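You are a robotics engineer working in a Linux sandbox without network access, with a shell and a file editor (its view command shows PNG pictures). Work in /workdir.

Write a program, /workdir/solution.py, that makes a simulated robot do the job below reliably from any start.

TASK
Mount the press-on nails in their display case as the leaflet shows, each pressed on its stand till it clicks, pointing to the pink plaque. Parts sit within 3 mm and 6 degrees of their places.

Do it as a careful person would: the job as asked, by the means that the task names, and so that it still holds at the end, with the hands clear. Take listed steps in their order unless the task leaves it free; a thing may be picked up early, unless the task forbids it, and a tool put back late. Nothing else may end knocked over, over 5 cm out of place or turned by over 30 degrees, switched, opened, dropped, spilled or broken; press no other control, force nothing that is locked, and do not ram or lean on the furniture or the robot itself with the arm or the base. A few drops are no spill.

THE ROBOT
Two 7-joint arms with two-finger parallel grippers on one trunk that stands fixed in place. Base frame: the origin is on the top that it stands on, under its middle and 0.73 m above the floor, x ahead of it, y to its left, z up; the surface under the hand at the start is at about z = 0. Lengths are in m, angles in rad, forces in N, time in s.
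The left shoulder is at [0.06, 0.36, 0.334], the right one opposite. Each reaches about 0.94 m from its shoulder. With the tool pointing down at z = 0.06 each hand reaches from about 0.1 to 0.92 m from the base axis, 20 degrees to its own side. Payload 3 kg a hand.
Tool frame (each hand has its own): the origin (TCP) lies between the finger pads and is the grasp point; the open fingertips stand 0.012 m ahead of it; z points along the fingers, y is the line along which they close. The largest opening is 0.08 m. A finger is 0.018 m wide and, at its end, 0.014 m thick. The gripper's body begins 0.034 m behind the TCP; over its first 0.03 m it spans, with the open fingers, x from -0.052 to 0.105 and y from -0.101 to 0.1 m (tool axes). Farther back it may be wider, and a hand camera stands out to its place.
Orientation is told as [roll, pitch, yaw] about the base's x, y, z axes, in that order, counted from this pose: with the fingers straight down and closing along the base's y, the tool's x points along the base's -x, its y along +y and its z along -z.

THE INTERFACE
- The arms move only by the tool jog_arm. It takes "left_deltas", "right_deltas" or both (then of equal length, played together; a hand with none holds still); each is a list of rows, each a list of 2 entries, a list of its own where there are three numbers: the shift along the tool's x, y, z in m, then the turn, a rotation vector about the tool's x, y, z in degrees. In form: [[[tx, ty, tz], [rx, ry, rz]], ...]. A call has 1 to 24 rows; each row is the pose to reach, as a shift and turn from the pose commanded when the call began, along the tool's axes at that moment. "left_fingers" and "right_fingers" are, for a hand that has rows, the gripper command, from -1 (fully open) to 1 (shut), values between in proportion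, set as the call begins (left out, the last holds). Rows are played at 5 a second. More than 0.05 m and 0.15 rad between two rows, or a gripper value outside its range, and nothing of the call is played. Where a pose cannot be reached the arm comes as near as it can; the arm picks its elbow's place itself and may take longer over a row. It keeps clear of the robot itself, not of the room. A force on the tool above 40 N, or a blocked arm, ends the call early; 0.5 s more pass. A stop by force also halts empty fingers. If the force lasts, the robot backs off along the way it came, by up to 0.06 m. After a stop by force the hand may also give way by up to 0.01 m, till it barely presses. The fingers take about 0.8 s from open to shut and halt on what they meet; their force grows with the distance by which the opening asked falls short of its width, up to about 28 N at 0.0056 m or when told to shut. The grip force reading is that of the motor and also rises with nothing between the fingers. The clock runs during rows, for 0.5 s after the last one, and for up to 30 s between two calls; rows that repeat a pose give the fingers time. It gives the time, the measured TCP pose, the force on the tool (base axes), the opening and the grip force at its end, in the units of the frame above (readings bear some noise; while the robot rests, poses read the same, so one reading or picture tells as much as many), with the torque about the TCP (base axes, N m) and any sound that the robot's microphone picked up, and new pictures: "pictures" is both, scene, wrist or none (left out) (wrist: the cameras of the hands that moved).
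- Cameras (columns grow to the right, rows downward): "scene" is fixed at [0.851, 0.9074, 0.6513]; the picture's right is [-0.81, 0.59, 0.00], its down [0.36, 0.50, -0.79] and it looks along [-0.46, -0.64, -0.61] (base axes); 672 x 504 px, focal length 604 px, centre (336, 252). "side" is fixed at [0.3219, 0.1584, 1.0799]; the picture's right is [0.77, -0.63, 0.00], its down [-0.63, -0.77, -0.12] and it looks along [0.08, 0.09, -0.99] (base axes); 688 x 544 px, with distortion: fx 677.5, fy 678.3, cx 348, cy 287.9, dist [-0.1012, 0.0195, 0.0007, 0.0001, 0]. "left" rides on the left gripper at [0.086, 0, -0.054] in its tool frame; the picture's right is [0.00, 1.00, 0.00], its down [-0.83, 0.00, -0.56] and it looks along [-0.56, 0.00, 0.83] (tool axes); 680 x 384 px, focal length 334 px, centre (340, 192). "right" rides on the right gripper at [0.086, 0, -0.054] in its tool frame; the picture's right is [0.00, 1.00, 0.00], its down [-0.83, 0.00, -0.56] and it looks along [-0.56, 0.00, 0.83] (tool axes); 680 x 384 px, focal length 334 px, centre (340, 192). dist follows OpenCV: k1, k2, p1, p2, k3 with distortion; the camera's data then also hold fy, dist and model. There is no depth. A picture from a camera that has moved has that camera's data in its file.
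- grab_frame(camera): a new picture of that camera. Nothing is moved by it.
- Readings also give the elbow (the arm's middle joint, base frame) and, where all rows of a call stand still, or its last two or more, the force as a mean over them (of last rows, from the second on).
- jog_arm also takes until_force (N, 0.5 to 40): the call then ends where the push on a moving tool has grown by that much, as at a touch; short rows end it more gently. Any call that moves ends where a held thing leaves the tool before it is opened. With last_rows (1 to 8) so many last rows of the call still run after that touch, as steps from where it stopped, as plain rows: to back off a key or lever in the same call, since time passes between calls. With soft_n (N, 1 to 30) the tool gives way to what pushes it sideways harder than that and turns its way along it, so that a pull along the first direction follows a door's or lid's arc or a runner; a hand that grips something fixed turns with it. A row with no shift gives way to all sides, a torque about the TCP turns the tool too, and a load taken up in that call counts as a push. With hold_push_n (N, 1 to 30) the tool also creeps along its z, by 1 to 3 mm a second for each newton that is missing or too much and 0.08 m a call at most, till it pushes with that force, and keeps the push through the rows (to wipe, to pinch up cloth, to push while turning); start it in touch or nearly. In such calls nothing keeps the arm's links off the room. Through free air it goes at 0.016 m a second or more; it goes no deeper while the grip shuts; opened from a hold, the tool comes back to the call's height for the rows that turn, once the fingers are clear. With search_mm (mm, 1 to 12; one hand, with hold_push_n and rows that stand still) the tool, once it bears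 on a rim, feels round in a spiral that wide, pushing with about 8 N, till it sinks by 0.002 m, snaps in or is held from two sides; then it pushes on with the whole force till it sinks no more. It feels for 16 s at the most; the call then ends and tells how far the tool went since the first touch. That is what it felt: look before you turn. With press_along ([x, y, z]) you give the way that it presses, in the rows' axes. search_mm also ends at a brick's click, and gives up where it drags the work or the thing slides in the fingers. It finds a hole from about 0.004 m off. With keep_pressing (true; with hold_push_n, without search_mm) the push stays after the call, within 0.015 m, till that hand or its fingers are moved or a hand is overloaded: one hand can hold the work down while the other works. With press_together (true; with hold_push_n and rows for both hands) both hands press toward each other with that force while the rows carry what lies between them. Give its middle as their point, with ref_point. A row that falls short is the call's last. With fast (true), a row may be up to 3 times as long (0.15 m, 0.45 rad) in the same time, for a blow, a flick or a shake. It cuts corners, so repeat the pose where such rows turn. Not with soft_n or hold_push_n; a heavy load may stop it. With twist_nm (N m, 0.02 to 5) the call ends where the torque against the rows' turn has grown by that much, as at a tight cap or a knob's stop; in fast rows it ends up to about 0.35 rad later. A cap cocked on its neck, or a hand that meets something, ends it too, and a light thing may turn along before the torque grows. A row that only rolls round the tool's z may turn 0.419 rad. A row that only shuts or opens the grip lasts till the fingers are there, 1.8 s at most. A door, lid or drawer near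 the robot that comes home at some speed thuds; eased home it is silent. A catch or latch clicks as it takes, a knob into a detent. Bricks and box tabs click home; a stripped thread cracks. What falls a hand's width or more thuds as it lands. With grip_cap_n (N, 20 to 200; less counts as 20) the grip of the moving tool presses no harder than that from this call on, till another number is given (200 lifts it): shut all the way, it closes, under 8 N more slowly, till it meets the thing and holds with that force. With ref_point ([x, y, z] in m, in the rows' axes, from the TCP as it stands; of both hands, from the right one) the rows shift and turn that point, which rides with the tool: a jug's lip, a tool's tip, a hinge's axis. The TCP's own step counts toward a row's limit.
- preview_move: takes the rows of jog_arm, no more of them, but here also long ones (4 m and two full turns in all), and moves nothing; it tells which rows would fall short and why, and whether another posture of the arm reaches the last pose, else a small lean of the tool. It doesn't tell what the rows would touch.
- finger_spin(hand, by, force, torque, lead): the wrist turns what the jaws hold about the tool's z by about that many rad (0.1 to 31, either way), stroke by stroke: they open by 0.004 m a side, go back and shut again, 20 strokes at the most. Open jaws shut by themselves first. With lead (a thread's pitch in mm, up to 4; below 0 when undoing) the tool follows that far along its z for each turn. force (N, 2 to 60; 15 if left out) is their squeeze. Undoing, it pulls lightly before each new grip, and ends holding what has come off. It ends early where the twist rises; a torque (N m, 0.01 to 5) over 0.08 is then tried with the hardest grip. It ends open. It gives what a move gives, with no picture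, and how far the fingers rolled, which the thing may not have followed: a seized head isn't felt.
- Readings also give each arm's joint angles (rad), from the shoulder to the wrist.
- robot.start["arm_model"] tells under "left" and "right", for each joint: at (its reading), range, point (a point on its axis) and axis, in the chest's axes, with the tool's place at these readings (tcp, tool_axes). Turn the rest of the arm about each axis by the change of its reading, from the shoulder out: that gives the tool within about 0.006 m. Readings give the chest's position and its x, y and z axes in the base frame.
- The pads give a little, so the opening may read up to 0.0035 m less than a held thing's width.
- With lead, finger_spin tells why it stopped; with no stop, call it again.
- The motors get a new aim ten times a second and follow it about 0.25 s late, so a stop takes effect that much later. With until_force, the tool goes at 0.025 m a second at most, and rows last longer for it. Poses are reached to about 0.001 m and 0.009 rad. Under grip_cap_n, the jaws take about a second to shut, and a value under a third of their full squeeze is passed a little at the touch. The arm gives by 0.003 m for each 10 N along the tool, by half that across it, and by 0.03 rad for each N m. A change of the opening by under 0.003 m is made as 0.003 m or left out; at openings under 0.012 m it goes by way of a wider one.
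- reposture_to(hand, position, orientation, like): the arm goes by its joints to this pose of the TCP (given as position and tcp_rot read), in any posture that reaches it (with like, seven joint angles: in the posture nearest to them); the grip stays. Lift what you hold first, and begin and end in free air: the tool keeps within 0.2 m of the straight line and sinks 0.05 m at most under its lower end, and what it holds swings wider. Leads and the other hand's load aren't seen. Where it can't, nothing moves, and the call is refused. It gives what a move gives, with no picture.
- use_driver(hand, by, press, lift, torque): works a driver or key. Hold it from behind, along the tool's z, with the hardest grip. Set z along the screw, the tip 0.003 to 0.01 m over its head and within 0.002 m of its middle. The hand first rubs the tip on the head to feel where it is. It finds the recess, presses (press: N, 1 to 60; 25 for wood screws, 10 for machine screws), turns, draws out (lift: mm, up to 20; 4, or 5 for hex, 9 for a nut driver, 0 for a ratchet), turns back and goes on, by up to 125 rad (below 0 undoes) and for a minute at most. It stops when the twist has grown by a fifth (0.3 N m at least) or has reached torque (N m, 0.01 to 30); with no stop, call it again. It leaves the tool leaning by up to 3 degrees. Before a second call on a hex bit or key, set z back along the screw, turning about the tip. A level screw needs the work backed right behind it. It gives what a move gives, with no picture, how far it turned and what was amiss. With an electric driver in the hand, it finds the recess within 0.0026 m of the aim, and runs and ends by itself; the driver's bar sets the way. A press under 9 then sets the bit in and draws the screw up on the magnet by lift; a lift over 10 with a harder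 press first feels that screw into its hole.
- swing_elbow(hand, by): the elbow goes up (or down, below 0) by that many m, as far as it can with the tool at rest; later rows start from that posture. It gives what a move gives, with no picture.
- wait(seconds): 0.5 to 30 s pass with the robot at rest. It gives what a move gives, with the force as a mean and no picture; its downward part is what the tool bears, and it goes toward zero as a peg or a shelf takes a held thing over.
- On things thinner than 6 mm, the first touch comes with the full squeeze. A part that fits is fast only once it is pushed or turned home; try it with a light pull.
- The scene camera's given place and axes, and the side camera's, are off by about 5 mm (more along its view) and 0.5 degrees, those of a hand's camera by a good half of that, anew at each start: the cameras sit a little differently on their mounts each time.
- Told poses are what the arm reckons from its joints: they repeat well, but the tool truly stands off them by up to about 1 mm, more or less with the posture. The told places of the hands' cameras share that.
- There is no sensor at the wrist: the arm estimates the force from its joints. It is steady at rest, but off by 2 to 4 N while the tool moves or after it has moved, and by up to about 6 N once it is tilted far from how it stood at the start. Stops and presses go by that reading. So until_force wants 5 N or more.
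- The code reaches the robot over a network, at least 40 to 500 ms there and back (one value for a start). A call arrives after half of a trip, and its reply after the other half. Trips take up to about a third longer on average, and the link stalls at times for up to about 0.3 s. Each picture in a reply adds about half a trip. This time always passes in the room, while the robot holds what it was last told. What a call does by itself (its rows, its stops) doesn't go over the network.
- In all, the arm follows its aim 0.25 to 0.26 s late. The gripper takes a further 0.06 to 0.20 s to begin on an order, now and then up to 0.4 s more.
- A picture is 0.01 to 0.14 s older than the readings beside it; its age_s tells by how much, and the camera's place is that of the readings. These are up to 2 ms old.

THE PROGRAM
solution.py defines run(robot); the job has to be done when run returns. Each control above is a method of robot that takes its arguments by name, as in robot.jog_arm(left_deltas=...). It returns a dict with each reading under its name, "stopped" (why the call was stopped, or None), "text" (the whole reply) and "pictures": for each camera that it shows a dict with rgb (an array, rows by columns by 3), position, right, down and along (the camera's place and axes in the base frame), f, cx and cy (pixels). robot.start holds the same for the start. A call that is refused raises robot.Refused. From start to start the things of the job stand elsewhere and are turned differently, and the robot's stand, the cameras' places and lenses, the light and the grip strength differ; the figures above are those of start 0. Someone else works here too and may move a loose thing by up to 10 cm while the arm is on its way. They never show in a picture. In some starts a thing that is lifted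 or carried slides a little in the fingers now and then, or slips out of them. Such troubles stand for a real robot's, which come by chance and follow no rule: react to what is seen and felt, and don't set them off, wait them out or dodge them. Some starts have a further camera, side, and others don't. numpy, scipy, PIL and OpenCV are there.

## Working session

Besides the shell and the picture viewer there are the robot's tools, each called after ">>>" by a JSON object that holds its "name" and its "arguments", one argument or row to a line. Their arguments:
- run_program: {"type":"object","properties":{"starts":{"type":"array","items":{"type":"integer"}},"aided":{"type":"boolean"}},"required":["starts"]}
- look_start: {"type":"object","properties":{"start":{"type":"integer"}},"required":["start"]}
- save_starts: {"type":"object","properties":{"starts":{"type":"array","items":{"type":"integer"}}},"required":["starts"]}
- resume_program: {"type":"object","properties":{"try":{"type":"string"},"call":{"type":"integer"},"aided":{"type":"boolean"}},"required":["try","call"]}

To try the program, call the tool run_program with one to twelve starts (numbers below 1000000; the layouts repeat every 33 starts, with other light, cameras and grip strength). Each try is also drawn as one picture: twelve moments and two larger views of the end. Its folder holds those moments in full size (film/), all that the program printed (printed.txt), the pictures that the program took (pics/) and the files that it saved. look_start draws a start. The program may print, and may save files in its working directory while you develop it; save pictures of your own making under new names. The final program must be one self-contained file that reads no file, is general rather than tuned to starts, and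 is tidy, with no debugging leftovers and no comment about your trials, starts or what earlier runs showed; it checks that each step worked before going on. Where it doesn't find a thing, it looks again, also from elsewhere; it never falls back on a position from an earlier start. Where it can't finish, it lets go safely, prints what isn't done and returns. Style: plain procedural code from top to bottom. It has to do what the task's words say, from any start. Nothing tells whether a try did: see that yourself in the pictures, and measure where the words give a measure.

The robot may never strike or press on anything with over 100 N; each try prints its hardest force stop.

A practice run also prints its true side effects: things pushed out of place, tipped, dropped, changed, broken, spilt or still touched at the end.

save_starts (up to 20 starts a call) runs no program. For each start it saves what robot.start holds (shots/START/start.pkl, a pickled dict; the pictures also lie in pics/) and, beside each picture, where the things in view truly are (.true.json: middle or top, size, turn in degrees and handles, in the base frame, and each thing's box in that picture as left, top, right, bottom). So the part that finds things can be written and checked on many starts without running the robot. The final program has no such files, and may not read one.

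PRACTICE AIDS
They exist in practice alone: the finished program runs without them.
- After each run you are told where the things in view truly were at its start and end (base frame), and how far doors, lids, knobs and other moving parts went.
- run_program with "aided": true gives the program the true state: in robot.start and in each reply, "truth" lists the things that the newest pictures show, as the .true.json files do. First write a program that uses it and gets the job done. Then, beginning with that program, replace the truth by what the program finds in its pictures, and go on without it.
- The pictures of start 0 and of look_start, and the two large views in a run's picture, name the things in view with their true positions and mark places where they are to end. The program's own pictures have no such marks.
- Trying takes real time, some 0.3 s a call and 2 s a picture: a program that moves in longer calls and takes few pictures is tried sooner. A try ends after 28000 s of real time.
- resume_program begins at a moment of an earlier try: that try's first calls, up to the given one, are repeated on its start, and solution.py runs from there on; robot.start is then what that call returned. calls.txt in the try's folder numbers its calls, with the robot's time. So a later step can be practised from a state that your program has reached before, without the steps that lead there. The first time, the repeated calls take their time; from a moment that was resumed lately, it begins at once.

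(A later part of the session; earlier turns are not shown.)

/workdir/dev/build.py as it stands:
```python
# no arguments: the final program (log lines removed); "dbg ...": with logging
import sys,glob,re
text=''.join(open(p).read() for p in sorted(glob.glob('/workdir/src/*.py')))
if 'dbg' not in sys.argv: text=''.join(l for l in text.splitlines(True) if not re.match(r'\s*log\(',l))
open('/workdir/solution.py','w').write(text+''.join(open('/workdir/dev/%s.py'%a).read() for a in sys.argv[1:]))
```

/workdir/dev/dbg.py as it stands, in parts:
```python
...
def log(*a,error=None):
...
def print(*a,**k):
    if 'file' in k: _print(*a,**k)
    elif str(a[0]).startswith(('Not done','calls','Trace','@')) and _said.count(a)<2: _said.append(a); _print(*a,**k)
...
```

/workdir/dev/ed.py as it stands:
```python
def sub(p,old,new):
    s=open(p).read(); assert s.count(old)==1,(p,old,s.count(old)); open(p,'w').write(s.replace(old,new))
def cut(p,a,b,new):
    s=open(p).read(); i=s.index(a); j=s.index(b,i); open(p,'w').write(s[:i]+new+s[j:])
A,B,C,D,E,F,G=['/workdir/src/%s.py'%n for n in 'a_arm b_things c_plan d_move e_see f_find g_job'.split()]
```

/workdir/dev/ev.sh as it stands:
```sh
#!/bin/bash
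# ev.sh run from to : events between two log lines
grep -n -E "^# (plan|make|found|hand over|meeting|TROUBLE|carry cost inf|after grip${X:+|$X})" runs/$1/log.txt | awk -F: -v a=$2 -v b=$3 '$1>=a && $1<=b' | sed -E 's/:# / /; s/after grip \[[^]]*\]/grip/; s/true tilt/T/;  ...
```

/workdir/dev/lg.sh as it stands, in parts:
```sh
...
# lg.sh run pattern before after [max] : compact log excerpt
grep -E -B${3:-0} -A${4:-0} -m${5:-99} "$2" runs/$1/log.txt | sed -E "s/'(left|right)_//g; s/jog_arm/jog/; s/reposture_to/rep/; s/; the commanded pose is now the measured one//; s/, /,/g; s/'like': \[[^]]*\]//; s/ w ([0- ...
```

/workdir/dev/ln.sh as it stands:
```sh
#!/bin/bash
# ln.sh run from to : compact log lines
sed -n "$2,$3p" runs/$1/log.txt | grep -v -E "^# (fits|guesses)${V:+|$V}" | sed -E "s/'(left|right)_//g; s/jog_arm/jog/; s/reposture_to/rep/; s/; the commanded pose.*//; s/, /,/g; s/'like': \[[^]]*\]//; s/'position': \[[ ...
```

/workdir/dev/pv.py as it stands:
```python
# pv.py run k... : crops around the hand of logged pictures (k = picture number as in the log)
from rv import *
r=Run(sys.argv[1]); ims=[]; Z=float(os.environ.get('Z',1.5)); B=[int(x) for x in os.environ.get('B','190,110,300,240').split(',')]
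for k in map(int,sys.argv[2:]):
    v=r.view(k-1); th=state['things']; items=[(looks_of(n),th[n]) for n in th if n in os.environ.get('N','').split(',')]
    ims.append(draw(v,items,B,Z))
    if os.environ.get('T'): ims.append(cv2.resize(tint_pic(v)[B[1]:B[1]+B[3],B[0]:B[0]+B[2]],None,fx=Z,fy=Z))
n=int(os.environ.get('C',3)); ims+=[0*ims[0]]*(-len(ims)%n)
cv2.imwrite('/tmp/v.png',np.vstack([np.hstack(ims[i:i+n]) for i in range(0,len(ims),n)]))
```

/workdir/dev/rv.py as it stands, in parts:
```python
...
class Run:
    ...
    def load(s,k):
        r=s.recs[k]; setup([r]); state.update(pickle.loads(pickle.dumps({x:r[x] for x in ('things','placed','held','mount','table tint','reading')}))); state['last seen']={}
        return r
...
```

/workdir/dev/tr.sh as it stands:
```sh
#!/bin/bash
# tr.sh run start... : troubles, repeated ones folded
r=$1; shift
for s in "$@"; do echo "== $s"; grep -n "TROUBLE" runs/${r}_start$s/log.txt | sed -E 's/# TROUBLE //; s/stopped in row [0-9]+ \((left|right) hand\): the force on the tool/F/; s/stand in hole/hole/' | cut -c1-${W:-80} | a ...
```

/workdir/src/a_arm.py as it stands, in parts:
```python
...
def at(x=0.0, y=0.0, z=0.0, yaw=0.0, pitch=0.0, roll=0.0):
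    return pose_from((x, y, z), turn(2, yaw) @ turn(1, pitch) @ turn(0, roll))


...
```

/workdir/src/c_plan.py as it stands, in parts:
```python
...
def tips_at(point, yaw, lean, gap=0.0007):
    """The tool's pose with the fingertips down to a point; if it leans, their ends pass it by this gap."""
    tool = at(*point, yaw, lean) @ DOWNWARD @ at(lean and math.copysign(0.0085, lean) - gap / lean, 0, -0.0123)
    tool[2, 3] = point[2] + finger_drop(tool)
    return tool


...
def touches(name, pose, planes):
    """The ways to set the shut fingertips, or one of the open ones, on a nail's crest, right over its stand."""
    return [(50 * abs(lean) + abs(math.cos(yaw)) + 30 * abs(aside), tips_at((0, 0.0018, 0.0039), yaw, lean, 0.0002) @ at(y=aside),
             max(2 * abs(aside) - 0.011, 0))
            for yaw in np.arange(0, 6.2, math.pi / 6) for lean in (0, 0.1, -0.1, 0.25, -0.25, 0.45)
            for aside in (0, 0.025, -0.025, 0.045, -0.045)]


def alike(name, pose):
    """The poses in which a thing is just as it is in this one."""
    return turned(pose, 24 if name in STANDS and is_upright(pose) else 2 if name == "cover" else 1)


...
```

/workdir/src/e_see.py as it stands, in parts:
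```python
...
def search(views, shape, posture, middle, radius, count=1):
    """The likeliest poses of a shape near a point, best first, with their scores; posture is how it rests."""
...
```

```bash
cd /workdir && sed -i -E "s/\[\[0, 0, 0.073, 0.005, [0-9.]+\]/[[0, 0, 0.073, 0.005, 0.057]/" src/a_arm.py && python3 - <<'E'
import glob,re,pickle,math,numpy as np
for d in sorted(glob.glob('runs/04[0-4]_*')+glob.glob('runs/03[6-9]_*')):
    try: L=open(d+'/log.txt').read().split('\n')
    except: continue
    out=[]; V=None
    for i,l in enumerate(L):
        if l.startswith('# press [') and not L[i-2].startswith('# press ['):
            m=re.search(r'-> [\d.]+ \[[^]]*\] \[(\S+), (\S+), (\S+)\]',L[i-1]); lean,yaw=float(m[2]),float(m[3])
            if abs(lean)<.06: continue
            j=i
            while L[j+2].startswith('# press ['): j+=2
            V=V or pickle.load(open(d+'/views.pkl','rb')); n=int(L[i-1].split()[0]); b=[v for v in V if v['n']<n][-1]['things']['base']
            out.append('L%.2f Y%.0f %s'%(lean,(math.degrees(yaw-math.atan2(b[1,0],b[0,0]))+15)%360-15,L[j].split()[-1][0]))
    if out: print(d[5:],'; '.join(out))
E
```

```text
038_start10 L0.15 Y90 T; L0.30 Y89 T
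038_start14 L0.16 Y270 T
038_start15 L0.46 Y270 T; L-0.30 Y90 F
038_start2 L0.45 Y268 F
038_start3 L0.44 Y270 T; L-0.13 Y270 T; L0.46 Y269 T; L0.45 Y270 T
038_start4 L-0.42 Y271 T
038_start6 L0.16 Y90 T
038_start7 L0.16 Y90 T; L0.15 Y91 T; L-0.15 Y270 F
038_start8 L0.15 Y272 T; L0.15 Y270 T; L0.31 Y272 F
038_start9 L0.45 Y89 T; L0.45 Y89 T; L0.30 Y92 T; L0.30 Y91 F
039_start16 L0.30 Y90 F; L0.45 Y89 F
039_start18 L0.30 Y270 F
039_start21 L0.45 Y90 F
039_start26 L0.15 Y90 T
039_start27 L0.30 Y90 F
040_start1010 L-0.24 Y90 T; L-0.09 Y90 T; L-0.10 Y90 T
040_start1013 L0.10 Y270 T
040_start1015 L0.25 Y179 T
040_start1021 L-0.25 Y0 T
040_start993 L0.45 Y270 T; L0.25 Y300 T
040_start994 L-0.09 Y270 T; L-0.09 Y300 T; L-0.24 Y300 F
044_start330 L-0.10 Y210 T
044_start333 L0.45 Y270 T; L0.45 Y270 T; L0.25 Y330 T; L0.25 Y300 T
044_start334 L-0.10 Y270 T; L-0.10 Y270 F; L-0.10 Y270 T; L-0.10 Y300 T; L-0.25 Y300 F
044_start350 L-0.25 Y90 F; L-0.24 Y90 T; L-0.24 Y90 F; L-0.24 Y90 F; L-0.24 Y90 F; L-0.24 Y90 F; L-0.24 Y90 F
044_start353 L0.45 Y90 T; L-0.25 Y150 T
044_start358 L-0.10 Y90 T; L-0.25 Y90 F; L-0.25 Y90 T; L-0.25 Y90 T
044_start361 L-0.10 Y-0 T; L-0.25 Y330 F; L-0.25 Y330 F
```

```bash
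cd /workdir/dev && python3 - <<'E'
import sys; sys.path.insert(0,'/workdir/dev')
from ed import *
cut(C,"    return [(50 * abs(lean) + abs(math.cos(yaw))","def alike",'''    return [(max(40 * lean, -80 * lean) + abs(math.cos(yaw)) + 30 * abs(aside),
             tips_at((0, 0.0018, 0.0039), yaw, lean, 0.0002) @ at(y=aside), max(2 * abs(aside) - 0.011, 0))
            for yaw in np.arange(0, 6.2, math.pi / 6) for lean in (0, 0.1, -0.1, 0.25, -0.25, 0.45)
            for aside in (0, 0.025, -0.025, 0.045, -0.045)]


''')
E
export OMP_NUM_THREADS=1; (python3 k6.py 3 > /tmp/a.txt & python3 k6.py 23 > /tmp/b.txt; wait; cat /tmp/a.txt /tmp/b.txt | cut -c1-260); cd .. && python3 dev/build.py dbg
```

```text
3 l SLIDE base l2.5 Rr4/0.30 press r 6o <blue 9.9 -> 4.7 rack> SLIDE rack l0.3 press b 15o press w 6o press p 5o press g 3o Cl3/-0.45@-0.03 49s
23 l SLIDE base r2.3 press r 20/0.25o press b 5o press w 3o 43s
```

>>> {"name": "run_program", "arguments": {
  "starts": [363,365,366,367,378,383,384,386,388,389,391,394],
  "aided": true
}}

```text
start 363: the program ran to its end; ended at 1436 s after 817 calls; force stops 0; side effects: none; picture: runs/045_start363/film.png
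truly, at the start (base frame, m): nail display base middle [0.269, 0.308, 0.011], turned -54.0 degrees; nail stand middle [0.462, 0.322, 0.023], turned -122.0 degrees; nail stand middle [0.359, 0.427, 0.023], turned 34.0 degrees; nail stand middle [0.542, 0.377, 0.023], turned -155.0 degrees; nail stand middle [0.61, 0.488, 0.023], turned 155.0 degrees; nail stand middle [0.391, 0.106, 0.023], turned -98.0 degrees; clear cover middle [0.47, 0.231, 0.034], turned -138.0 degrees; red nail tip middle [0.136, 0.153, 0.03], turned -137.0 degrees; blue nail tip middle [0.029, 0.176, 0.03], turned -137.0 degrees; white nail tip middle [0.09, 0.229, 0.03], turned 43.0 degrees; purple nail tip middle [0.107, 0.12, 0.03], turned 43.0 degrees; green nail tip middle [0.059, 0.204, 0.031], turned -137.0 degrees; leaflet middle [0.703, 0.091, 0.133], turned -146.0 degrees
truly, at the end (base frame, m): nail display base middle [0.297, 0.281, 0.011], turned -77.0 degrees; nail stand middle [0.289, 0.318, 0.037], turned 12.0 degrees; nail stand middle [0.28, 0.355, 0.037], turned 122.0 degrees; nail stand middle [0.305, 0.244, 0.037], turned 158.0 degrees; nail stand middle [0.313, 0.207, 0.037], turned 151.0 degrees; nail stand middle [0.297, 0.281, 0.037], turned -86.0 degrees; clear cover middle [0.467, 0.283, 0.034], turned -78.0 degrees; red nail tip middle [0.279, 0.355, 0.058], turned -78.0 degrees; blue nail tip middle [0.287, 0.318, 0.058], turned -78.0 degrees; white nail tip middle [0.295, 0.281, 0.058], turned -77.0 degrees; purple nail tip middle [0.303, 0.244, 0.058], turned -77.0 degrees; green nail tip middle [0.328, -0.087, 0.003], turned 29.0 degrees; nail polish bottle middle [0.265, -0.4, 0.037], turned -149.0 degrees; nail drying block middle [0.123, 0.137, 0.016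], turned -160.0 degrees; leaflet middle [0.703, 0.091, 0.133], turned -146.0 degrees
Not done: green nail, cover
calls 817 pics 163 real 1641 cpu 158

start 365: the program ran to its end; ended at 1064 s after 566 calls; force stops 0; side effects: none; picture: runs/045_start365/film.png
truly, at the start (base frame, m): nail display base middle [0.22, -0.239, 0.011], turned 171.0 degrees; nail stand middle [0.025, -0.202, 0.023], turned -105.0 degrees; nail stand middle [0.246, -0.047, 0.023], turned -117.0 degrees; nail stand middle [0.323, -0.148, 0.023], turned 166.0 degrees; nail stand middle [0.097, -0.132, 0.023], turned -11.0 degrees; nail stand middle [0.218, 0.028, 0.023], turned -59.0 degrees; clear cover middle [0.387, -0.061, 0.034], turned -64.0 degrees; red nail tip middle [0.393, -0.338, 0.03], turned -45.0 degrees; blue nail tip middle [0.373, -0.446, 0.03], turned -45.0 degrees; white nail tip middle [0.319, -0.387, 0.03], turned 135.0 degrees; purple nail tip middle [0.426, -0.367, 0.03], turned 135.0 degrees; green nail tip middle [0.345, -0.418, 0.031], turned -45.0 degrees; nail drying block middle [0.381, -0.381, 0.016], turned -45.0 degrees; leaflet middle [0.566, 0.097, 0.133], turned -50.0 degrees
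truly, at the end (base frame, m): nail display base middle [0.247, -0.21, 0.011], turned 148.0 degrees; nail stand middle [0.182, -0.17, 0.037], turned -47.0 degrees; nail stand middle [0.279, -0.23, 0.037], turned 57.0 degrees; nail stand middle [0.311, -0.251, 0.037], turned 104.0 degrees; nail stand middle [0.247, -0.21, 0.037], turned -116.0 degrees; nail stand middle [0.215, -0.19, 0.037], turned 77.0 degrees; clear cover middle [0.247, -0.211, 0.048], turned 148.0 degrees; red nail tip middle [0.312, -0.249, 0.058], turned 148.0 degrees; blue nail tip middle [0.28, -0.228, 0.058], turned 149.0 degrees; white nail tip middle [0.248, -0.208, 0.058], turned 149.0 degrees; purple nail tip middle [0.216, -0.189, 0.058], turned 148.0 degrees; green nail tip middle [0.183, -0.168, 0.058], turned 147.0 degrees; nail drying block middle [0.41, -0.352, 0.016], turned -69.0 degrees; leaflet middle [0.566, 0.097, 0.133], turned -50.0 degrees
calls 566 pics 118 real 1276 cpu 106

start 366: the program ran to its end; ended at 670 s after 390 calls; force stops 0; side effects: none; picture: runs/045_start366/film.png
truly, at the start (base frame, m): nail display base middle [0.263, 0.443, 0.011], turned 43.0 degrees; nail stand middle [0.625, 0.204, 0.023], turned 169.0 degrees; nail stand middle [0.48, 0.279, 0.023], turned 24.0 degrees; nail stand middle [0.586, 0.389, 0.023], turned -71.0 degrees; nail stand middle [0.537, 0.266, 0.023], turned -172.0 degrees; nail stand middle [0.42, -0.014, 0.023], turned 147.0 degrees; clear cover middle [0.265, 0.145, 0.034], turned 146.0 degrees; red nail tip middle [0.265, -0.063, 0.03], turned -151.0 degrees; blue nail tip middle [0.167, -0.014, 0.03], turned -151.0 degrees; white nail tip middle [0.239, 0.021, 0.03], turned 29.0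 degrees; purple nail tip middle [0.228, -0.087, 0.03], turned 29.0 degrees; green nail tip middle [0.202, 0.005, 0.031], turned -151.0 degrees; leaflet middle [0.649, 0.005, 0.133], turned -136.0 degrees
truly, at the end (base frame, m): nail display base middle [0.296, 0.445, 0.011], turned 63.0 degrees; nail stand middle [0.313, 0.479, 0.037], turned 56.0 degrees; nail stand middle [0.261, 0.377, 0.037], turned 162.0 degrees; nail stand middle [0.296, 0.445, 0.037], turned -82.0 degrees; nail stand middle [0.279, 0.411, 0.037], turned 140.0 degrees; nail stand middle [0.33, 0.513, 0.037], turned -102.0 degrees; clear cover middle [0.295, 0.445, 0.048], turned -117.0 degrees; red nail tip middle [0.262, 0.376, 0.058], turned 65.0 degrees; blue nail tip middle [0.28, 0.41, 0.058], turned 62.0 degrees; white nail tip middle [0.297, 0.445, 0.058], turned 63.0 degrees; purple nail tip middle [0.314, 0.478, 0.058], turned 62.0 degrees; green nail tip middle [0.331, 0.512, 0.058], turned 63.0 degrees; nail polish bottle middle [0.23, -0.506, 0.037], turned -149.0 degrees; nail drying block middle [0.256, -0.068, 0.016], turned -164.0 degrees; nail polish bottle middle [0.173, -0.612, 0.037], turned -128.0 degrees
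calls 390 pics 84 real 964 cpu 100

start 367: the program ran to its end; ended at 1185 s after 662 calls; force stops 0; side effects: none; picture: runs/045_start367/film.png
truly, at the start (base frame, m): nail display base middle [0.256, 0.371, 0.011], turned -159.0 degrees; nail stand middle [0.59, 0.503, 0.023], turned 64.0 degrees; nail stand middle [0.448, 0.463, 0.023], turned 168.0 degrees; nail stand middle [0.397, 0.274, 0.023], turned -176.0 degrees; nail stand middle [0.374, 0.538, 0.023], turned 99.0 degrees; nail stand middle [0.466, 0.353, 0.023], turned -157.0 degrees; clear cover middle [0.538, 0.247, 0.034], turned 25.0 degrees; red nail tip middle [0.141, 0.185, 0.03], turned -103.0 degrees; blue nail tip middle [0.04, 0.145, 0.03], turned -103.0 degrees; white nail tip middle [0.061, 0.222, 0.03], turned 77.0 degrees; purple nail tip middle [0.135, 0.141, 0.03], turned 77.0 degrees; green nail tip middle [0.049, 0.184, 0.031], turned -103.0 degrees; leaflet middle [0.696, 0.098, 0.133], turned -139.0 degrees
truly, at the end (base frame, m): nail display base middle [0.28, 0.345, 0.011], turned -138.0 degrees; nail stand middle [0.225, 0.294, 0.037], turned 30.0 degrees; nail stand middle [0.337, 0.396, 0.037], turned -135.0 degrees; nail stand middle [0.309, 0.37, 0.037], turned -90.0 degrees; nail stand middle [0.252, 0.32, 0.037], turned 65.0 degrees; nail stand middle [0.281, 0.345, 0.037], turned -56.0 degrees; clear cover middle [0.28, 0.345, 0.048], turned 42.0 degrees; red nail tip middle [0.336, 0.397, 0.058], turned -138.0 degrees; blue nail tip middle [0.308, 0.371, 0.058], turned -137.0 degrees; white nail tip middle [0.28, 0.346, 0.058], turned -134.0 degrees; purple nail tip middle [0.251, 0.321, 0.058], turned -138.0 degrees;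 green nail tip middle [0.223, 0.295, 0.058], turned -139.0 degrees; nail polish bottle middle [0.265, -0.4, 0.037], turned -149.0 degrees; nail drying block middle [0.126, 0.143, 0.016], turned -126.0 degrees; nail polish bottle middle [0.209, -0.506, 0.037], turned -128.0 degrees
calls 662 pics 129 real 1509 cpu 150

start 378: the program ran to its end; ended at 1125 s after 657 calls; force stops 0; side effects: none; picture: runs/045_start378/film.png
truly, at the start (base frame, m): nail display base middle [0.365, -0.272, 0.011], turned 24.0 degrees; nail stand middle [0.202, -0.326, 0.023], turned -154.0 degrees; nail stand middle [0.205, -0.083, 0.023], turned -158.0 degrees; nail stand middle [0.512, -0.201, 0.023], turned -75.0 degrees; nail stand middle [0.153, -0.167, 0.023], turned -20.0 degrees; nail stand middle [0.124, -0.237, 0.023], turned -74.0 degrees; clear cover middle [0.304, -0.118, 0.034], turned 56.0 degrees; red nail tip middle [0.575, -0.303, 0.03], turned -35.0 degrees; blue nail tip middle [0.574, -0.413, 0.03], turned -35.0 degrees; white nail tip middle [0.511, -0.364, 0.03], turned 145.0 degrees; purple nail tip middle [0.613, -0.326, 0.03], turned 145.0 degrees; green nail tip middle [0.542, -0.39, 0.031], turned -35.0 degrees; leaflet middle [0.579, 0.036, 0.133], turned -36.0 degrees; nail drying block middle [0.571, -0.347, 0.016], turned -35.0 degrees
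truly, at the end (base frame, m): nail display base middle [0.393, -0.245, 0.011], turned 48.0 degrees; nail stand middle [0.418, -0.217, 0.037], turned -29.0 degrees; nail stand middle [0.394, -0.245, 0.037], turned -80.0 degrees; nail stand middle [0.343, -0.302, 0.037], turned 34.0 degrees; nail stand middle [0.368, -0.274, 0.037], turned 147.0 degrees; nail stand middle [0.444, -0.189, 0.037], turned 22.0 degrees; clear cover middle [0.298, -0.056, 0.034], turned 57.0 degrees; red nail tip middle [0.53, -0.06, 0.003], turned -123.0 degrees; blue nail tip middle [0.574, -0.413, 0.03], turned -35.0 degrees; white nail tip middle [0.511, -0.364, 0.03], turned 145.0 degrees; purple nail tip middle [0.613, -0.326, 0.03], turned 145.0 degrees; green nail tip middle [0.542, -0.39, 0.031], turned -35.0 degrees; leaflet middle [0.579, 0.037, 0.133], turned -36.0 degrees; nail drying block middle [0.571, -0.347, 0.016], turned -35.0 degrees; nail polish bottle middle [0.265, 0.47, 0.037], turned -37.0 degrees; skin lotion bottle middle [0.208, 0.576, 0.07], turned -59.0 degrees
Not done: red nail, blue nail, white nail, purple nail, green nail, cover
calls 657 pics 193 real 1346 cpu 183

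start 383: the program ran to its end; ended at 1035 s after 573 calls; force stops 0; side effects: none; picture: runs/045_start383/film.png
truly, at the start (base frame, m): nail display base middle [0.249, 0.347, 0.011], turned 36.0 degrees; nail stand middle [0.34, 0.467, 0.023], turned -6.0 degrees; nail stand middle [0.239, 0.49, 0.023], turned -158.0 degrees; nail stand middle [0.382, 0.44, 0.023], turned -6.0 degrees; nail stand middle [0.48, 0.453, 0.023], turned -95.0 degrees; nail stand middle [0.393, 0.189, 0.023], turned 150.0 degrees; clear cover middle [0.503, 0.214, 0.034], turned -52.0 degrees; red nail tip middle [0.245, 0.024, 0.03], turned -166.0 degrees; blue nail tip middle [0.163, 0.097, 0.03], turned -166.0 degrees; white nail tip middle [0.242, 0.112, 0.03], turned 14.0 degrees; purple nail tip middle [0.203, 0.01, 0.03], turned 14.0 degrees; green nail tip middle [0.202, 0.106, 0.031], turned -166.0 degrees; leaflet middle [0.623, -0.01, 0.133], turned -133.0 degrees; nail drying block middle [0.214, 0.056, 0.016], turned -166.0 degrees
truly, at the end (base frame, m): nail display base middle [0.273, 0.32, 0.011], turned 58.0 degrees; nail stand middle [0.273, 0.32, 0.037], turned 7.0 degrees; nail stand middle [0.314, 0.385, 0.037], turned 138.0 degrees; nail stand middle [0.253, 0.288, 0.037], turned 98.0 degrees; nail stand middle [0.293, 0.352, 0.037], turned -96.0 degrees; nail stand middle [0.233, 0.256, 0.037], turned -91.0 degrees; clear cover middle [0.273, 0.32, 0.048], turned -122.0 degrees; red nail tip middle [0.235, 0.255, 0.058], turned 60.0 degrees; blue nail tip middle [0.255, 0.287, 0.058], turned 58.0 degrees; white nail tip middle [0.274, 0.32, 0.058], turned 57.0 degrees; purple nail tip middle [0.295, 0.352, 0.058],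 turned 57.0 degrees; green nail tip middle [0.315, 0.384, 0.058], turned 62.0 degrees; nail drying block middle [0.214, 0.056, 0.016], turned -166.0 degrees
calls 573 pics 124 real 1310 cpu 106

start 384: the program ran to its end; ended at 903 s after 510 calls; force stops 0; side effects: none; picture: runs/045_start384/film.png
truly, at the start (base frame, m): nail display base middle [0.153, -0.173, 0.011], turned -105.0 degrees; nail stand middle [0.459, -0.267, 0.023], turned 110.0 degrees; nail stand middle [0.322, -0.168, 0.023], turned -41.0 degrees; nail stand middle [0.286, -0.217, 0.023], turned 36.0 degrees; nail stand middle [0.205, 0.022, 0.023], turned 154.0 degrees; nail stand middle [0.116, 0.076, 0.023], turned -114.0 degrees; clear cover middle [0.432, -0.111, 0.034], turned -5.0 degrees; red nail tip middle [0.46, -0.416, 0.03], turned -73.0 degrees; blue nail tip middle [0.392, -0.502, 0.03], turned -73.0 degrees; white nail tip middle [0.372, -0.424, 0.03], turned 107.0 degrees; purple nail tip middle [0.477, -0.458, 0.03], turned 107.0 degrees; green nail tip middle [0.381, -0.463, 0.031], turned -73.0 degrees; leaflet middle [0.649, 0.029, 0.133], turned -47.0 degrees; nail drying block middle [0.43, -0.449, 0.016], turned -73.0 degrees
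truly, at the end (base frame, m): nail display base middle [0.181, -0.145, 0.011], turned -81.0 degrees; nail stand middle [0.181, -0.145, 0.037], turned 60.0 degrees; nail stand middle [0.187, -0.183, 0.037], turned 178.0 degrees; nail stand middle [0.175, -0.108, 0.037], turned 121.0 degrees; nail stand middle [0.169, -0.07, 0.037], turned -32.0 degrees; nail stand middle [0.194, -0.221, 0.037], turned -69.0 degrees; clear cover middle [0.181, -0.146, 0.048], turned -81.0 degrees; red nail tip middle [0.167, -0.071, 0.058], turned -81.0 degrees; blue nail tip middle [0.173, -0.108, 0.058], turned -81.0 degrees; white nail tip middle [0.18, -0.146, 0.058], turned -81.0 degrees; purple nail tip middle [0.186, -0.183, 0.058], turned -82.0 degrees; green nail tip middle [0.192, -0.221, 0.058], turned -81.0 degrees; nail drying block middle [0.431, -0.409, 0.016], turned -97.0 degrees
calls 510 pics 107 real 1127 cpu 94

start 386: the program ran to its end; ended at 897 s after 462 calls; force stops 0; side effects: none; picture: runs/045_start386/film.png
truly, at the start (base frame, m): nail display base middle [0.288, 0.355, 0.011], turned -25.0 degrees; nail stand middle [0.423, 0.45, 0.023], turned 83.0 degrees; nail stand middle [0.479, 0.431, 0.023], turned 16.0 degrees; nail stand middle [0.454, 0.35, 0.023], turned -22.0 degrees; nail stand middle [0.609, 0.431, 0.023], turned -50.0 degrees; nail stand middle [0.505, 0.546, 0.023], turned -39.0 degrees; clear cover middle [0.602, 0.24, 0.034], turned 66.0 degrees; red nail tip middle [0.344, 0.033, 0.03], turned -107.0 degrees; blue nail tip middle [0.24, 0.0, 0.03], turned -107.0 degrees; white nail tip middle [0.266, 0.075, 0.03], turned 73.0 degrees; purple nail tip middle [0.334, -0.01, 0.03], turned 73.0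 degrees; green nail tip middle [0.251, 0.038, 0.031], turned -107.0 degrees; leaflet middle [0.704, 0.043, 0.133], turned -136.0 degrees; nail drying block middle [0.301, 0.023, 0.016], turned -107.0 degrees
truly, at the end (base frame, m): nail display base middle [0.324, 0.355, 0.011], turned -45.0 degrees; nail stand middle [0.324, 0.355, 0.037], turned 54.0 degrees; nail stand middle [0.297, 0.382, 0.037], turned 31.0 degrees; nail stand middle [0.27, 0.409, 0.037], turned 23.0 degrees; nail stand middle [0.378, 0.302, 0.037], turned -125.0 degrees; nail stand middle [0.351, 0.328, 0.037], turned -103.0 degrees; clear cover middle [0.324, 0.355, 0.048], turned 135.0 degrees; red nail tip middle [0.269, 0.408, 0.058], turned -44.0 degrees; blue nail tip middle [0.296, 0.381, 0.058], turned -48.0 degrees; white nail tip middle [0.323, 0.354, 0.058], turned -49.0 degrees; purple nail tip middle [0.35, 0.327, 0.058], turned -45.0 degrees; green nail tip middle [0.377, 0.3, 0.058], turned -47.0 degrees; nail polish bottle middle [0.301, -0.435, 0.037], turned -149.0 degrees; nail drying block middle [0.301, 0.023, 0.016], turned -107.0 degrees; nail polish bottle middle [0.244, -0.541, 0.037], turned -128.0 degrees
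calls 462 pics 97 real 1123 cpu 101

start 388: the program ran to its end; ended at 726 s after 424 calls; force stops 0; side effects: none; picture: runs/045_start388/film.png
truly, at the start (base frame, m): nail display base middle [0.266, 0.337, 0.011], turned 126.0 degrees; nail stand middle [0.635, 0.214, 0.023], turned 31.0 degrees; nail stand middle [0.523, 0.29, 0.023], turned 22.0 degrees; nail stand middle [0.406, 0.417, 0.023], turned -75.0 degrees; nail stand middle [0.562, 0.184, 0.023], turned -52.0 degrees; nail stand middle [0.603, 0.345, 0.023], turned -173.0 degrees; clear cover middle [0.402, 0.118, 0.034], turned 169.0 degrees; red nail tip middle [0.314, -0.022, 0.03], turned -112.0 degrees; blue nail tip middle [0.207, -0.046, 0.03], turned -112.0 degrees; white nail tip middle [0.24, 0.027, 0.03], turned 68.0 degrees; purple nail tip middle [0.3, -0.064, 0.03], turned 68.0 degrees; green nail tip middle [0.222, -0.009, 0.031], turned -112.0 degrees; leaflet middle [0.674, 0.027, 0.133], turned -140.0 degrees; nail drying block middle [0.27, -0.028, 0.016], turned -112.0 degrees
truly, at the end (base frame, m): nail display base middle [0.294, 0.309, 0.011], turned 102.0 degrees; nail stand middle [0.294, 0.31, 0.037], turned 163.0 degrees; nail stand middle [0.31, 0.235, 0.037], turned -176.0 degrees; nail stand middle [0.286, 0.346, 0.037], turned -64.0 degrees; nail stand middle [0.302, 0.272, 0.037], turned -145.0 degrees; nail stand middle [0.278, 0.384, 0.037], turned -93.0 degrees; clear cover middle [0.294, 0.31, 0.048], turned 102.0 degrees; red nail tip middle [0.312, 0.236, 0.058], turned 102.0 degrees; blue nail tip middle [0.304, 0.273, 0.058], turned 102.0 degrees; white nail tip middle [0.296, 0.31, 0.058], turned 102.0 degrees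; purple nail tip middle [0.288, 0.347, 0.058], turned 103.0 degrees; green nail tip middle [0.28, 0.385, 0.058], turned 102.0 degrees; nail drying block middle [0.241, -0.057, 0.016], turned -88.0 degrees
calls 424 pics 91 real 1039 cpu 100

start 389: the program ran to its end; ended at 1821 s after 862 calls; force stops 0; side effects: none; picture: runs/045_start389/film.png
truly, at the start (base frame, m): nail display base middle [0.244, -0.321, 0.011], turned 144.0 degrees; nail stand middle [0.083, -0.156, 0.023], turned 10.0 degrees; nail stand middle [0.362, 0.014, 0.023], turned 136.0 degrees; nail stand middle [0.364, -0.327, 0.023], turned 43.0 degrees; nail stand middle [0.1, -0.242, 0.023], turned 38.0 degrees; nail stand middle [0.3, 0.023, 0.023], turned -117.0 degrees; clear cover middle [0.383, -0.202, 0.034], turned -24.0 degrees; red nail tip middle [0.474, -0.349, 0.03], turned -44.0 degrees; blue nail tip middle [0.456, -0.457, 0.03], turned -44.0 degrees; white nail tip middle [0.401, -0.399, 0.03], turned 136.0 degrees; purple nail tip middle [0.508, -0.377, 0.03], turned 136.0 degrees; green nail tip middle [0.427, -0.429, 0.031], turned -44.0 degrees; leaflet middle [0.7, -0.028, 0.133], turned -43.0 degrees; nail drying block middle [0.463, -0.392, 0.016], turned -44.0 degrees
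truly, at the end (base frame, m): nail display base middle [0.272, -0.291, 0.011], turned 120.0 degrees; nail stand middle [0.253, -0.259, 0.037], turned 40.0 degrees; nail stand middle [0.291, -0.324, 0.037], turned -70.0 degrees; nail stand middle [0.31, -0.358, 0.037], turned 87.0 degrees; nail stand middle [0.234, -0.226, 0.037], turned -88.0 degrees; nail stand middle [0.272, -0.292, 0.037], turned 45.0 degrees; clear cover middle [0.298, 0.114, 0.034], turned -175.0 degrees; red nail tip middle [0.311, -0.357, 0.058], turned 118.0 degrees; blue nail tip middle [0.292, -0.323, 0.058], turned 119.0 degrees; white nail tip middle [0.274, -0.291, 0.058], turned 120.0 degrees; purple nail tip middle [0.255, -0.258, 0.058], turned 120.0 degrees; green nail tip middle [0.353, -0.057, 0.003], turned -89.0 degrees; leaflet middle [0.7, -0.028, 0.133], turned -43.0 degrees; nail drying block middle [0.464, -0.351, 0.016], turned -56.0 degrees
Not done: green nail, cover
calls 862 pics 170 real 1932 cpu 186

start 391: the program ran to its end; ended at 854 s after 486 calls; force stops 0; side effects: none; picture: runs/045_start391/film.png
truly, at the start (base frame, m): nail display base middle [0.191, 0.25, 0.011], turned 47.0 degrees; nail stand middle [0.353, 0.456, 0.023], turned -101.0 degrees; nail stand middle [0.426, 0.378, 0.023], turned -163.0 degrees; nail stand middle [0.256, 0.163, 0.023], turned 154.0 degrees; nail stand middle [0.57, 0.443, 0.023], turned 126.0 degrees; nail stand middle [0.336, 0.323, 0.023], turned 163.0 degrees; clear cover middle [0.526, 0.195, 0.034], turned 44.0 degrees; red nail tip middle [0.216, -0.055, 0.03], turned -148.0 degrees; blue nail tip middle [0.115, -0.012, 0.03], turned -148.0 degrees; white nail tip middle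 [0.185, 0.028, 0.03], turned 32.0 degrees; purple nail tip middle [0.181, -0.082, 0.03], turned 32.0 degrees; green nail tip middle [0.149, 0.009, 0.031], turned -148.0 degrees; leaflet middle [0.601, 0.01, 0.133], turned -144.0 degrees; nail polish bottle middle [0.909, 0.194, 0.037], turned -131.0 degrees
truly, at the end (base frame, m): nail display base middle [0.217, 0.225, 0.011], turned 37.0 degrees; nail stand middle [0.248, 0.248, 0.037], turned -5.0 degrees; nail stand middle [0.217, 0.225, 0.037], turned -81.0 degrees; nail stand middle [0.156, 0.179, 0.037], turned 126.0 degrees; nail stand middle [0.278, 0.271, 0.037], turned 177.0 degrees; nail stand middle [0.187, 0.202, 0.037], turned -85.0 degrees; clear cover middle [0.218, 0.225, 0.048], turned -143.0 degrees; red nail tip middle [0.157, 0.178, 0.058], turned 37.0 degrees; blue nail tip middle [0.188, 0.2, 0.058], turned 38.0 degrees; white nail tip middle [0.218, 0.224, 0.058], turned 36.0 degrees; purple nail tip middle [0.249, 0.246, 0.058], turned 38.0 degrees; green nail tip middle [0.279, 0.269, 0.058], turned 37.0 degrees; nail drying block middle [0.206, -0.006, 0.016], turned -172.0 degrees; leaflet middle [0.601, 0.01, 0.133], turned -144.0 degrees
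calls 486 pics 101 real 1139 cpu 103

start 394: the program ran to its end; ended at 838 s after 447 calls; force stops 0; side effects: none; picture: runs/045_start394/film.png
truly, at the start (base frame, m): nail display base middle [0.269, -0.315, 0.011], turned -127.0 degrees; nail stand middle [0.207, -0.168, 0.023], turned -12.0 degrees; nail stand middle [0.12, -0.089, 0.023], turned -46.0 degrees; nail stand middle [0.131, -0.201, 0.023], turned -78.0 degrees; nail stand middle [0.196, -0.254, 0.023], turned 153.0 degrees; nail stand middle [0.334, -0.122, 0.023], turned -155.0 degrees; clear cover middle [0.444, -0.108, 0.034], turned 145.0 degrees; red nail tip middle [0.503, -0.427, 0.03], turned -70.0 degrees; blue nail tip middle [0.439, -0.516, 0.03], turned -70.0 degrees; white nail tip middle [0.416, -0.44, 0.03], turned 110.0 degrees; purple nail tip middle [0.521, -0.468, 0.03], turned 110.0 degrees; green nail tip middle [0.426, -0.478, 0.031], turned -70.0 degrees; leaflet middle [0.573, 0.124, 0.133], turned -50.0 degrees; nail drying block middle [0.475, -0.461, 0.016], turned -70.0 degrees
truly, at the end (base frame, m): nail display base middle [0.295, -0.287, 0.011], turned -105.0 degrees; nail stand middle [0.314, -0.213, 0.037], turned -20.0 degrees; nail stand middle [0.295, -0.287, 0.037], turned 90.0 degrees; nail stand middle [0.305, -0.25, 0.037], turned -93.0 degrees; nail stand middle [0.275, -0.36, 0.037], turned 169.0 degrees; nail stand middle [0.286, -0.323, 0.037], turned 25.0 degrees; clear cover middle [0.295, -0.287, 0.048], turned 75.0 degrees; red nail tip middle [0.312, -0.213, 0.058], turned -104.0 degrees; blue nail tip middle [0.303, -0.25, 0.058], turned -105.0 degrees; white nail tip middle [0.293, -0.286, 0.058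], turned -105.0 degrees; purple nail tip middle [0.284, -0.323, 0.058], turned -105.0 degrees; green nail tip middle [0.274, -0.36, 0.058], turned -105.0 degrees; nail drying block middle [0.475, -0.421, 0.016], turned -94.0 degrees
calls 447 pics 86 real 1098 cpu 86
```

```bash
cd /workdir && W=70 M=1100 dev/tr.sh 045 363 365 366 367 378 383 384 386 388 389 391 394 | sed 's/ nail the / /g'; grep -c straighten runs/045_*/log.txt | tr '\n' ' ' | sed 's/runs.045_start//g; s/.log.txt//g'
```

```text
== 363
293:hole 5 the stand 3 slipped out of the fingers | 381:hole 5 the left hand can't get low enough | 872:green green slipped out of the fingers | 973:green green nail sits askew in the fingers | 979:green green slipped out of the fingers | 1391:green right hand fell short: out of reach 
== 365
262:hole 4 the stand 3 slipped out of the fingers | 573:blue blue nail sits askew in the fingers | 688:blue blue isn't in its place 
== 366
== 367
355:hole 5 the stand 0 doesn't go in x2 | 750:white right hand fell short: out of reach x6 | 1032:green green isn't where it was 
== 378
303:hole 4 the stand 3 slipped out of the fingers | 333:hole 4 the left hand fell short: stopped in row 6 (left hand): the | 470:hole 4 the stand 3 slipped out of the fingers x2 | 642:hole 5 the stand 2 slipped out of the fingers | 673:hole 5 the stand 2 isn't where it was x3 | 946:red red nail sits askew in the fingers | 950:red red slipped out of the fingers | 993:red fingers didn't get the red | 1016:red red is out of reach | 1051:red fingers didn't get the red | 1074:red red is out of reach  x9
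== 383
171:hole 2 the stand 0 slipped out of the fingers | 336:hole 4 the stand 3 doesn't go in x2 | 518:red red nail sits askew in the fingers | 866:green green nail sits askew in the fingers 
== 384
827:green green isn't in its place 
== 386
524:white white nail sits askew in the fingers 
== 388
327:hole 5 the stand 1 doesn't go in | 734:green green isn't in its place 
== 389
387:hole 5 the stand 2 doesn't go in x2 | 619:blue blue nail sits askew in the fingers | 729:blue blue isn't in its place | 1077:green green slipped out of the fingers  x2
== 391
416:red red isn't in its place | 596:white white nail sits askew in the fingers 
== 394
817:cover the cover doesn't go in 
363:0 365:1 366:0 367:0 378:0 383:0 384:1 386:0 388:1 389:1 391:1 394:0 
```

```bash
cd /workdir && W=90 dev/ev.sh 045_start363 850 1500 48 | tr '\n' '|' | cut -c1-2600; echo; echo; W=90 dev/ev.sh 045_start389 1050 1700 40 | tr '\n' '|' | cut -c1-2200; echo; echo;  W=90 dev/ev.sh 045_start378 915 1100 40 | tr '\n' '|' | cut -c1-2000
```

```text
853 plan green right cost 1.7 lean -0.00|867 grip 0.0119 asked 0.0067 |872 TROUBLE green nail the green slipped out of the fingers|882 found green | err 0.6 -0.4 -0.0 yaw 0 tilt 180 T 180|894 make way green inf -> 30.0 None|895 plan green left cost 3.0 lean 0.60|909 grip 0.0126 asked 0.0067 rough|929 found green | err -0.4 -1.0 0.0 yaw -1 tilt 180 T 180|947 plan green left cost 0.0 lean -0.00|961 grip 0.0119 asked 0.0067 |964 meeting cost 2.6|973 TROUBLE green nail the green nail sits askew in the fingers|979 TROUBLE green nail the green slipped out of the fingers|987 found green | err -1.4 -0.8 0.1 yaw 1 tilt 180 T 180|994 found green | err -0.8 -1.1 0.0 yaw 1 tilt 180 T 180|1006 plan green left cost 0.0 lean -0.00|1019 grip 0.0119 asked 0.0067 |1022 meeting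 cost 2.6|1034 hand over [0.4 0.1 0.1 0.1 -0.0 -0.2] 0.0275|1059 found green | err -0.7 -1.2 0.0 yaw -180 tilt 180 T 1|1078 plan green left cost 0.0 lean -0.00|1086 plan green right cost 0.6 lean -0.00|1097 plan green left cost 0.0 lean -0.00|1108 plan green left cost 0.0 lean -0.00|1120 plan green left cost 0.0 lean -0.00|1128 plan green right cost 0.6 lean -0.00|1139 plan green left cost 0.0 lean -0.00|1150 plan green right cost 0.6 lean -0.00|1162 plan green left cost 0.0 lean -0.00|1173 plan green left cost 0.0 lean -0.00|1180 plan green left cost 0.0 lean -0.00|1188 plan green right cost 0.6 lean -0.00|1199 plan green left cost 0.0 lean -0.00|1210 plan green right cost 0.6 lean -0.00|1221 plan green left cost 0.0 lean -0.00|1232 plan green left cost 0.0 lean -0.00|1240 plan green left cost 0.0 lean -0.00|1248 plan green right cost 0.6 lean -0.00|1259 plan green left cost 0.0 lean -0.00|1270 plan green right cost 0.6 lean -0.00|1285 plan green left cost 0.1 lean -0.00|1296 plan green left cost 0.0 lean -0.00|1310 grip 0.0275 asked 0.0256 rough|1330 found green | err -0.8 -0.4 0.0 yaw -179 tilt 180 T 1|1342 plan green left cost 0.2 lean -0.00|1349 plan green right cost 1.1 lean -0.00|1360 plan green left cost 0.0 lean -0.00|1378 grip 0.0122 asked 0.0067 |


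1055 plan green left cost 1.6 lean -0.00|1071 grip 0.0275 asked 0.0256 |1077 TROUBLE green nail the green slipped out of the fingers|1087 found green | err 0.9 0.7 0.0 yaw -1 tilt 180 T 180|1099 make way green inf -> 30.0 None|1100 plan green left cost 5.8 lean 0.30|1118 grip 0.0118 asked 0.0067 rough|1139 found green | err -0.2 -0.9 0.0 yaw -0 tilt 180 T 180|1157 plan green right cost 0.3 lean -0.00|1170 grip 0.0117 asked 0.0067 |1173 meeting cost 2.7|1184 hand over [0.2 -0.1 0.0 -0.0 -0.1 0.1] 0.0275|1191 TROUBLE green nail the green slipped out of the fingers|1203 found green | err 0.0 0.7 0.1 yaw -0 tilt 180 T 180|1210 found green | err -0.3 -0.7 0.1 yaw 0 tilt 180 T 180|1228 plan green left cost 1.2 lean -0.00|1243 grip 0.0118 asked 0.0067 |1246 meeting cost 1.8|1255 hand over [-0.3 -0.6 0.8 -0.3 0.2 0.1] 0.0275|1278 found green | err 0.2 -0.4 -0.0 yaw 178 tilt 180 T 1|1296 make way green inf -> 1.0 cover|1297 plan cover right cost 0.0 lean -0.00|1310 grip 0.0541 asked 0 |1328 found cover | err -0.7 -1.1 -0.3 yaw 179 tilt 0 T 0|1346 plan green right cost 0.0 lean -0.00|1353 plan green left cost 1.8 lean -0.00|1364 plan green right cost 0.0 lean -0.00|1374 plan green right cost 0.0 lean -0.00|1381 plan green right cost 0.0 lean -0.00|1388 plan green left cost 1.8 lean -0.00|1399 plan green right cost 0.0 lean -0.00|1409 plan green left cost 1.8 lean -0.00|1419 plan green right cost 0.0 lean -0.00|1429 plan green right cost 0.0 lean -0.00|1436 plan green right cost 0.0 lean -0.00|1443 plan green left cost 1.8 lean -0.00|1453 plan green right cost 0.0 lean -0.00|1463 plan green left cost 1.8 lean -0.00|1473 plan green right cost 0.0 lean -0.00|1484 plan green right cost 0.0 lean -0.00|


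925 plan red right cost 3.2 lean 0.30|938 grip 0.0162 asked 0.0107 |946 TROUBLE red nail the red nail sits askew in the fingers|950 TROUBLE red nail the red slipped out of the fingers|958 found red | err -0.3 -0.3 0.0 yaw 4 tilt 180 T 180|965 found red | err -0.1 -0.2 -0.0 yaw 2 tilt 180 T 180|977 make way red inf -> 30.0 None|978 plan red right cost 7.0 lean 0.60|991 grip 0.0252 asked 0.0256 rough|993 TROUBLE red nail the fingers didn't get the red|1002 found red | err 0.8 -0.5 -0.0 yaw 2 tilt 180 T 180|1014 make way red inf -> 30.0 None|1015 make way red inf -> 30.0 None|1016 TROUBLE red nail the red is out of reach|1023 found red | err -0.0 -0.2 -0.0 yaw 1 tilt 180 T 180|1035 make way red inf -> 30.0 None|1036 plan red right cost 7.1 lean 0.60|1049 grip 0.0258 asked 0.0256 rough|1051 TROUBLE red nail the fingers didn't get the red|1060 found red | err 0.4 -0.8 -0.0 yaw 1 tilt 180 T 180|1072 make way red inf -> 30.0 None|1073 make way red inf -> 30.0 None|1074 TROUBLE red nail the red is out of reach|1081 found red | err 0.3 -1.0 0.0 yaw 2 tilt 180 T 180|1093 make way red inf -> 30.0 None|1094 make way red inf -> 30.0 None|1095 TROUBLE red nail the red is out of reach|
```

```bash
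cd /workdir && for s in 363 365 378 383 389; do grep -n "TROUBLE.*slipped" runs/045_start$s/log.txt | cut -d: -f1 | while read n; do echo "$s:$n $(head -$n runs/045_start$s/log.txt | grep '^# plan' | tail -1 | cut -c8-) | $(head -$n runs/045_start$s/log.txt | grep -E '^# (after grip|hand over)' | tail -1 | sed -E 's/.*\] //') | $(sed -n "$((n-1))p" runs/045_start$s/log.txt | sed -E "s/^[0-9]+ ([a-z_]+) .*-> [0-9.]+ (\[[^]]*\]).* w ([0-9.]+) \[[^]]*\]/\1 \2 w \3/" | cut -c1-130)"; done; done
```

```text
363:293 stand 3 left cost 2.1 lean 0.25 | 0.0112 asked 0  | reposture_to [0.5864, 0.4045, 0.1295] w 0.0 ['heard: thud', 'stopped (left hand): the held thing left the tool; the commanded pose
363:872 green right cost 1.7 lean -0.00 | 0.0119 asked 0.0067  | reposture_to [0.2327, 0.1753, 0.1102] w 0.0059 ['heard: thud', 'stopped (right hand): the held thing left the tool; the commanded 
363:979 green left cost 0.0 lean -0.00 | 0.0119 asked 0.0067  | reposture_to [0.3371, 0.0191, 0.1168] w 0.0068 ['heard: thud', 'stopped (left hand): the held thing left the tool; the commanded p
365:262 stand 3 left cost 1.2 lean -0.00 | 0.0111 asked 0  | reposture_to [0.2238, -0.0139, 0.1254] w 0.0 ['heard: thud', 'stopped (left hand): the held thing left the tool; the commanded pos
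378:303 stand 3 left cost 4.2 lean -0.45 | 0.0109 asked 0  | jog_arm [0.2032, -0.3244, 0.1024] w 0.0 ['stopped in row 4 (left hand): the held thing left the tool; the commanded pose is now th
378:470 stand 3 right cost 1.9 lean -0.42 | 0.0105 asked 0  | jog_arm [0.2471, 0.1398, 0.0293] w 0.0 ['stopped in row 5 (right hand): the held thing left the tool; the commanded pose is now th
378:508 stand 3 right cost 1.8 lean -0.42 | 0.0105 asked 0  | jog_arm [0.2476, 0.1386, 0.0995] w 0.0 ['stopped in row 4 (right hand): the held thing left the tool; the commanded pose is now th
378:642 stand 2 left cost 6.2 lean -0.45 | 0.0109 asked 0  | reposture_to [0.4472, -0.1847, 0.1279] w 0.0 ['stopped (left hand): the held thing left the tool; the commanded pose is now the me
378:950 red right cost 3.2 lean 0.30 | 0.0162 asked 0.0107  | reposture_to [0.5572, -0.2059, 0.1799] w 0.0095 ['heard: thud', 'stopped (right hand): the held thing left the tool; the commanded
383:171 stand 0 right cost 3.1 lean 0.50 | 0.011 asked 0  | jog_arm [0.3815, 0.4384, 0.1204] w 0.0 ['heard: thud', 'stopped in row 2 (right hand): the held thing left the tool; the commanded
389:1077 green left cost 1.6 lean -0.00 | 0.0275 asked 0.0256  | reposture_to [0.291, -0.1988, 0.1498] w 0.0258 ['heard: thud', 'stopped (left hand): the held thing left the tool; the commanded p
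389:1191 green right cost 0.3 lean -0.00 | 0.0275 | reposture_to [0.3251, -0.1416, 0.1001] w 0.0246 ['stopped (left hand): the held thing left the tool; the commanded pose is now the
```

```bash
cd /workdir && grep -n "picture" runs/045_start378/log.txt | awk -F: '$1>975 && $1<1050' | tr '\n' ' '; W=170 dev/ln.sh 045_start378 978 993; cd dev; p=$(grep -n picture ../runs/045_start378/log.txt | awk -F'[: ]' '$1>978 && $1<1002{printf "%s ",$4}'); N=red,leaflet B=0,0,680,384 Z=1 C=2 python3 pv.py 045_start378 $p
```

```text
981:552 picture 146 right 985:554 picture 147 right 997:561 picture 148 right 999:563 picture 149 right 1004:565 picture 150 right 1006:567 picture 151 right 1018:569 picture 152 right 1020:571 picture 153 right 1025:573 picture 154 right 1027:575 picture 155 right 1039:578 picture 156 right 1043:580 picture 157 right # plan red right cost 7.0 lean 0.60
550 rep r {} [0.5278,-0.0613,0.1057] [-0.002,0.6,-2.129] F [-0.8,1.0,-0.6] w 0.0798
551 jog r {(2,[[0.0,0.0,0.0]),fingers': 0.08} [0.5279,-0.0613,0.1057] [-0.002,0.6,-2.129] F [-0.9,1.2,-0.6] w 0.0374
552 picture 146 right
# confirm red 0.62 moved [-1.4 0.1 0.0 0.0 0.0 1.4] | err 0.6 1.0 -0.0 yaw 1 tilt 180 T 180
553 jog r {(6,[[-0.0384,-0.0001,0.0586]),uf: 12} [0.5287,-0.0602,0.0353] [-0.003,0.601,-2.156] F [-1.5,1.6,0.0] w 0.0374
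554 picture 147 right
# confirm red 0.62 moved [0.2 0.2 -0.1 0.0 0.0 0.8] | err 0.3 1.0 0.0 yaw -0 tilt 180 T 180
555 jog r {(6,[[-0.0114,-0.0002,0.0164]),uf: 12} [0.5282,-0.0603,0.0165] [0.0,0.602,-2.163] F [-1.5,0.4,2.7] w 0.0372
# before grip [-0.2 -0.5 0.7 -0.1 -0.1 0.1]
556 jog r {(2,[[0.0,0.0,0.0]),fingers': 0.36} [0.5285,-0.0602,0.0159] [0.0,0.602,-2.165] F [-0.4,1.4,1.3] w 0.0252
# after grip [-0.0 -0.7 0.0 -0.0 -0.1 0.0] 0.0252 asked 0.0256 rough
557 jog r {(2,[[0.0,0.0,0.0]),fingers': 0.08} [0.5284,-0.0604,0.0157] [0.0,0.602,-2.165] F [-0.9,0.5,-0.4] w 0.0372
# TROUBLE red nail the fingers didn't get the red
```

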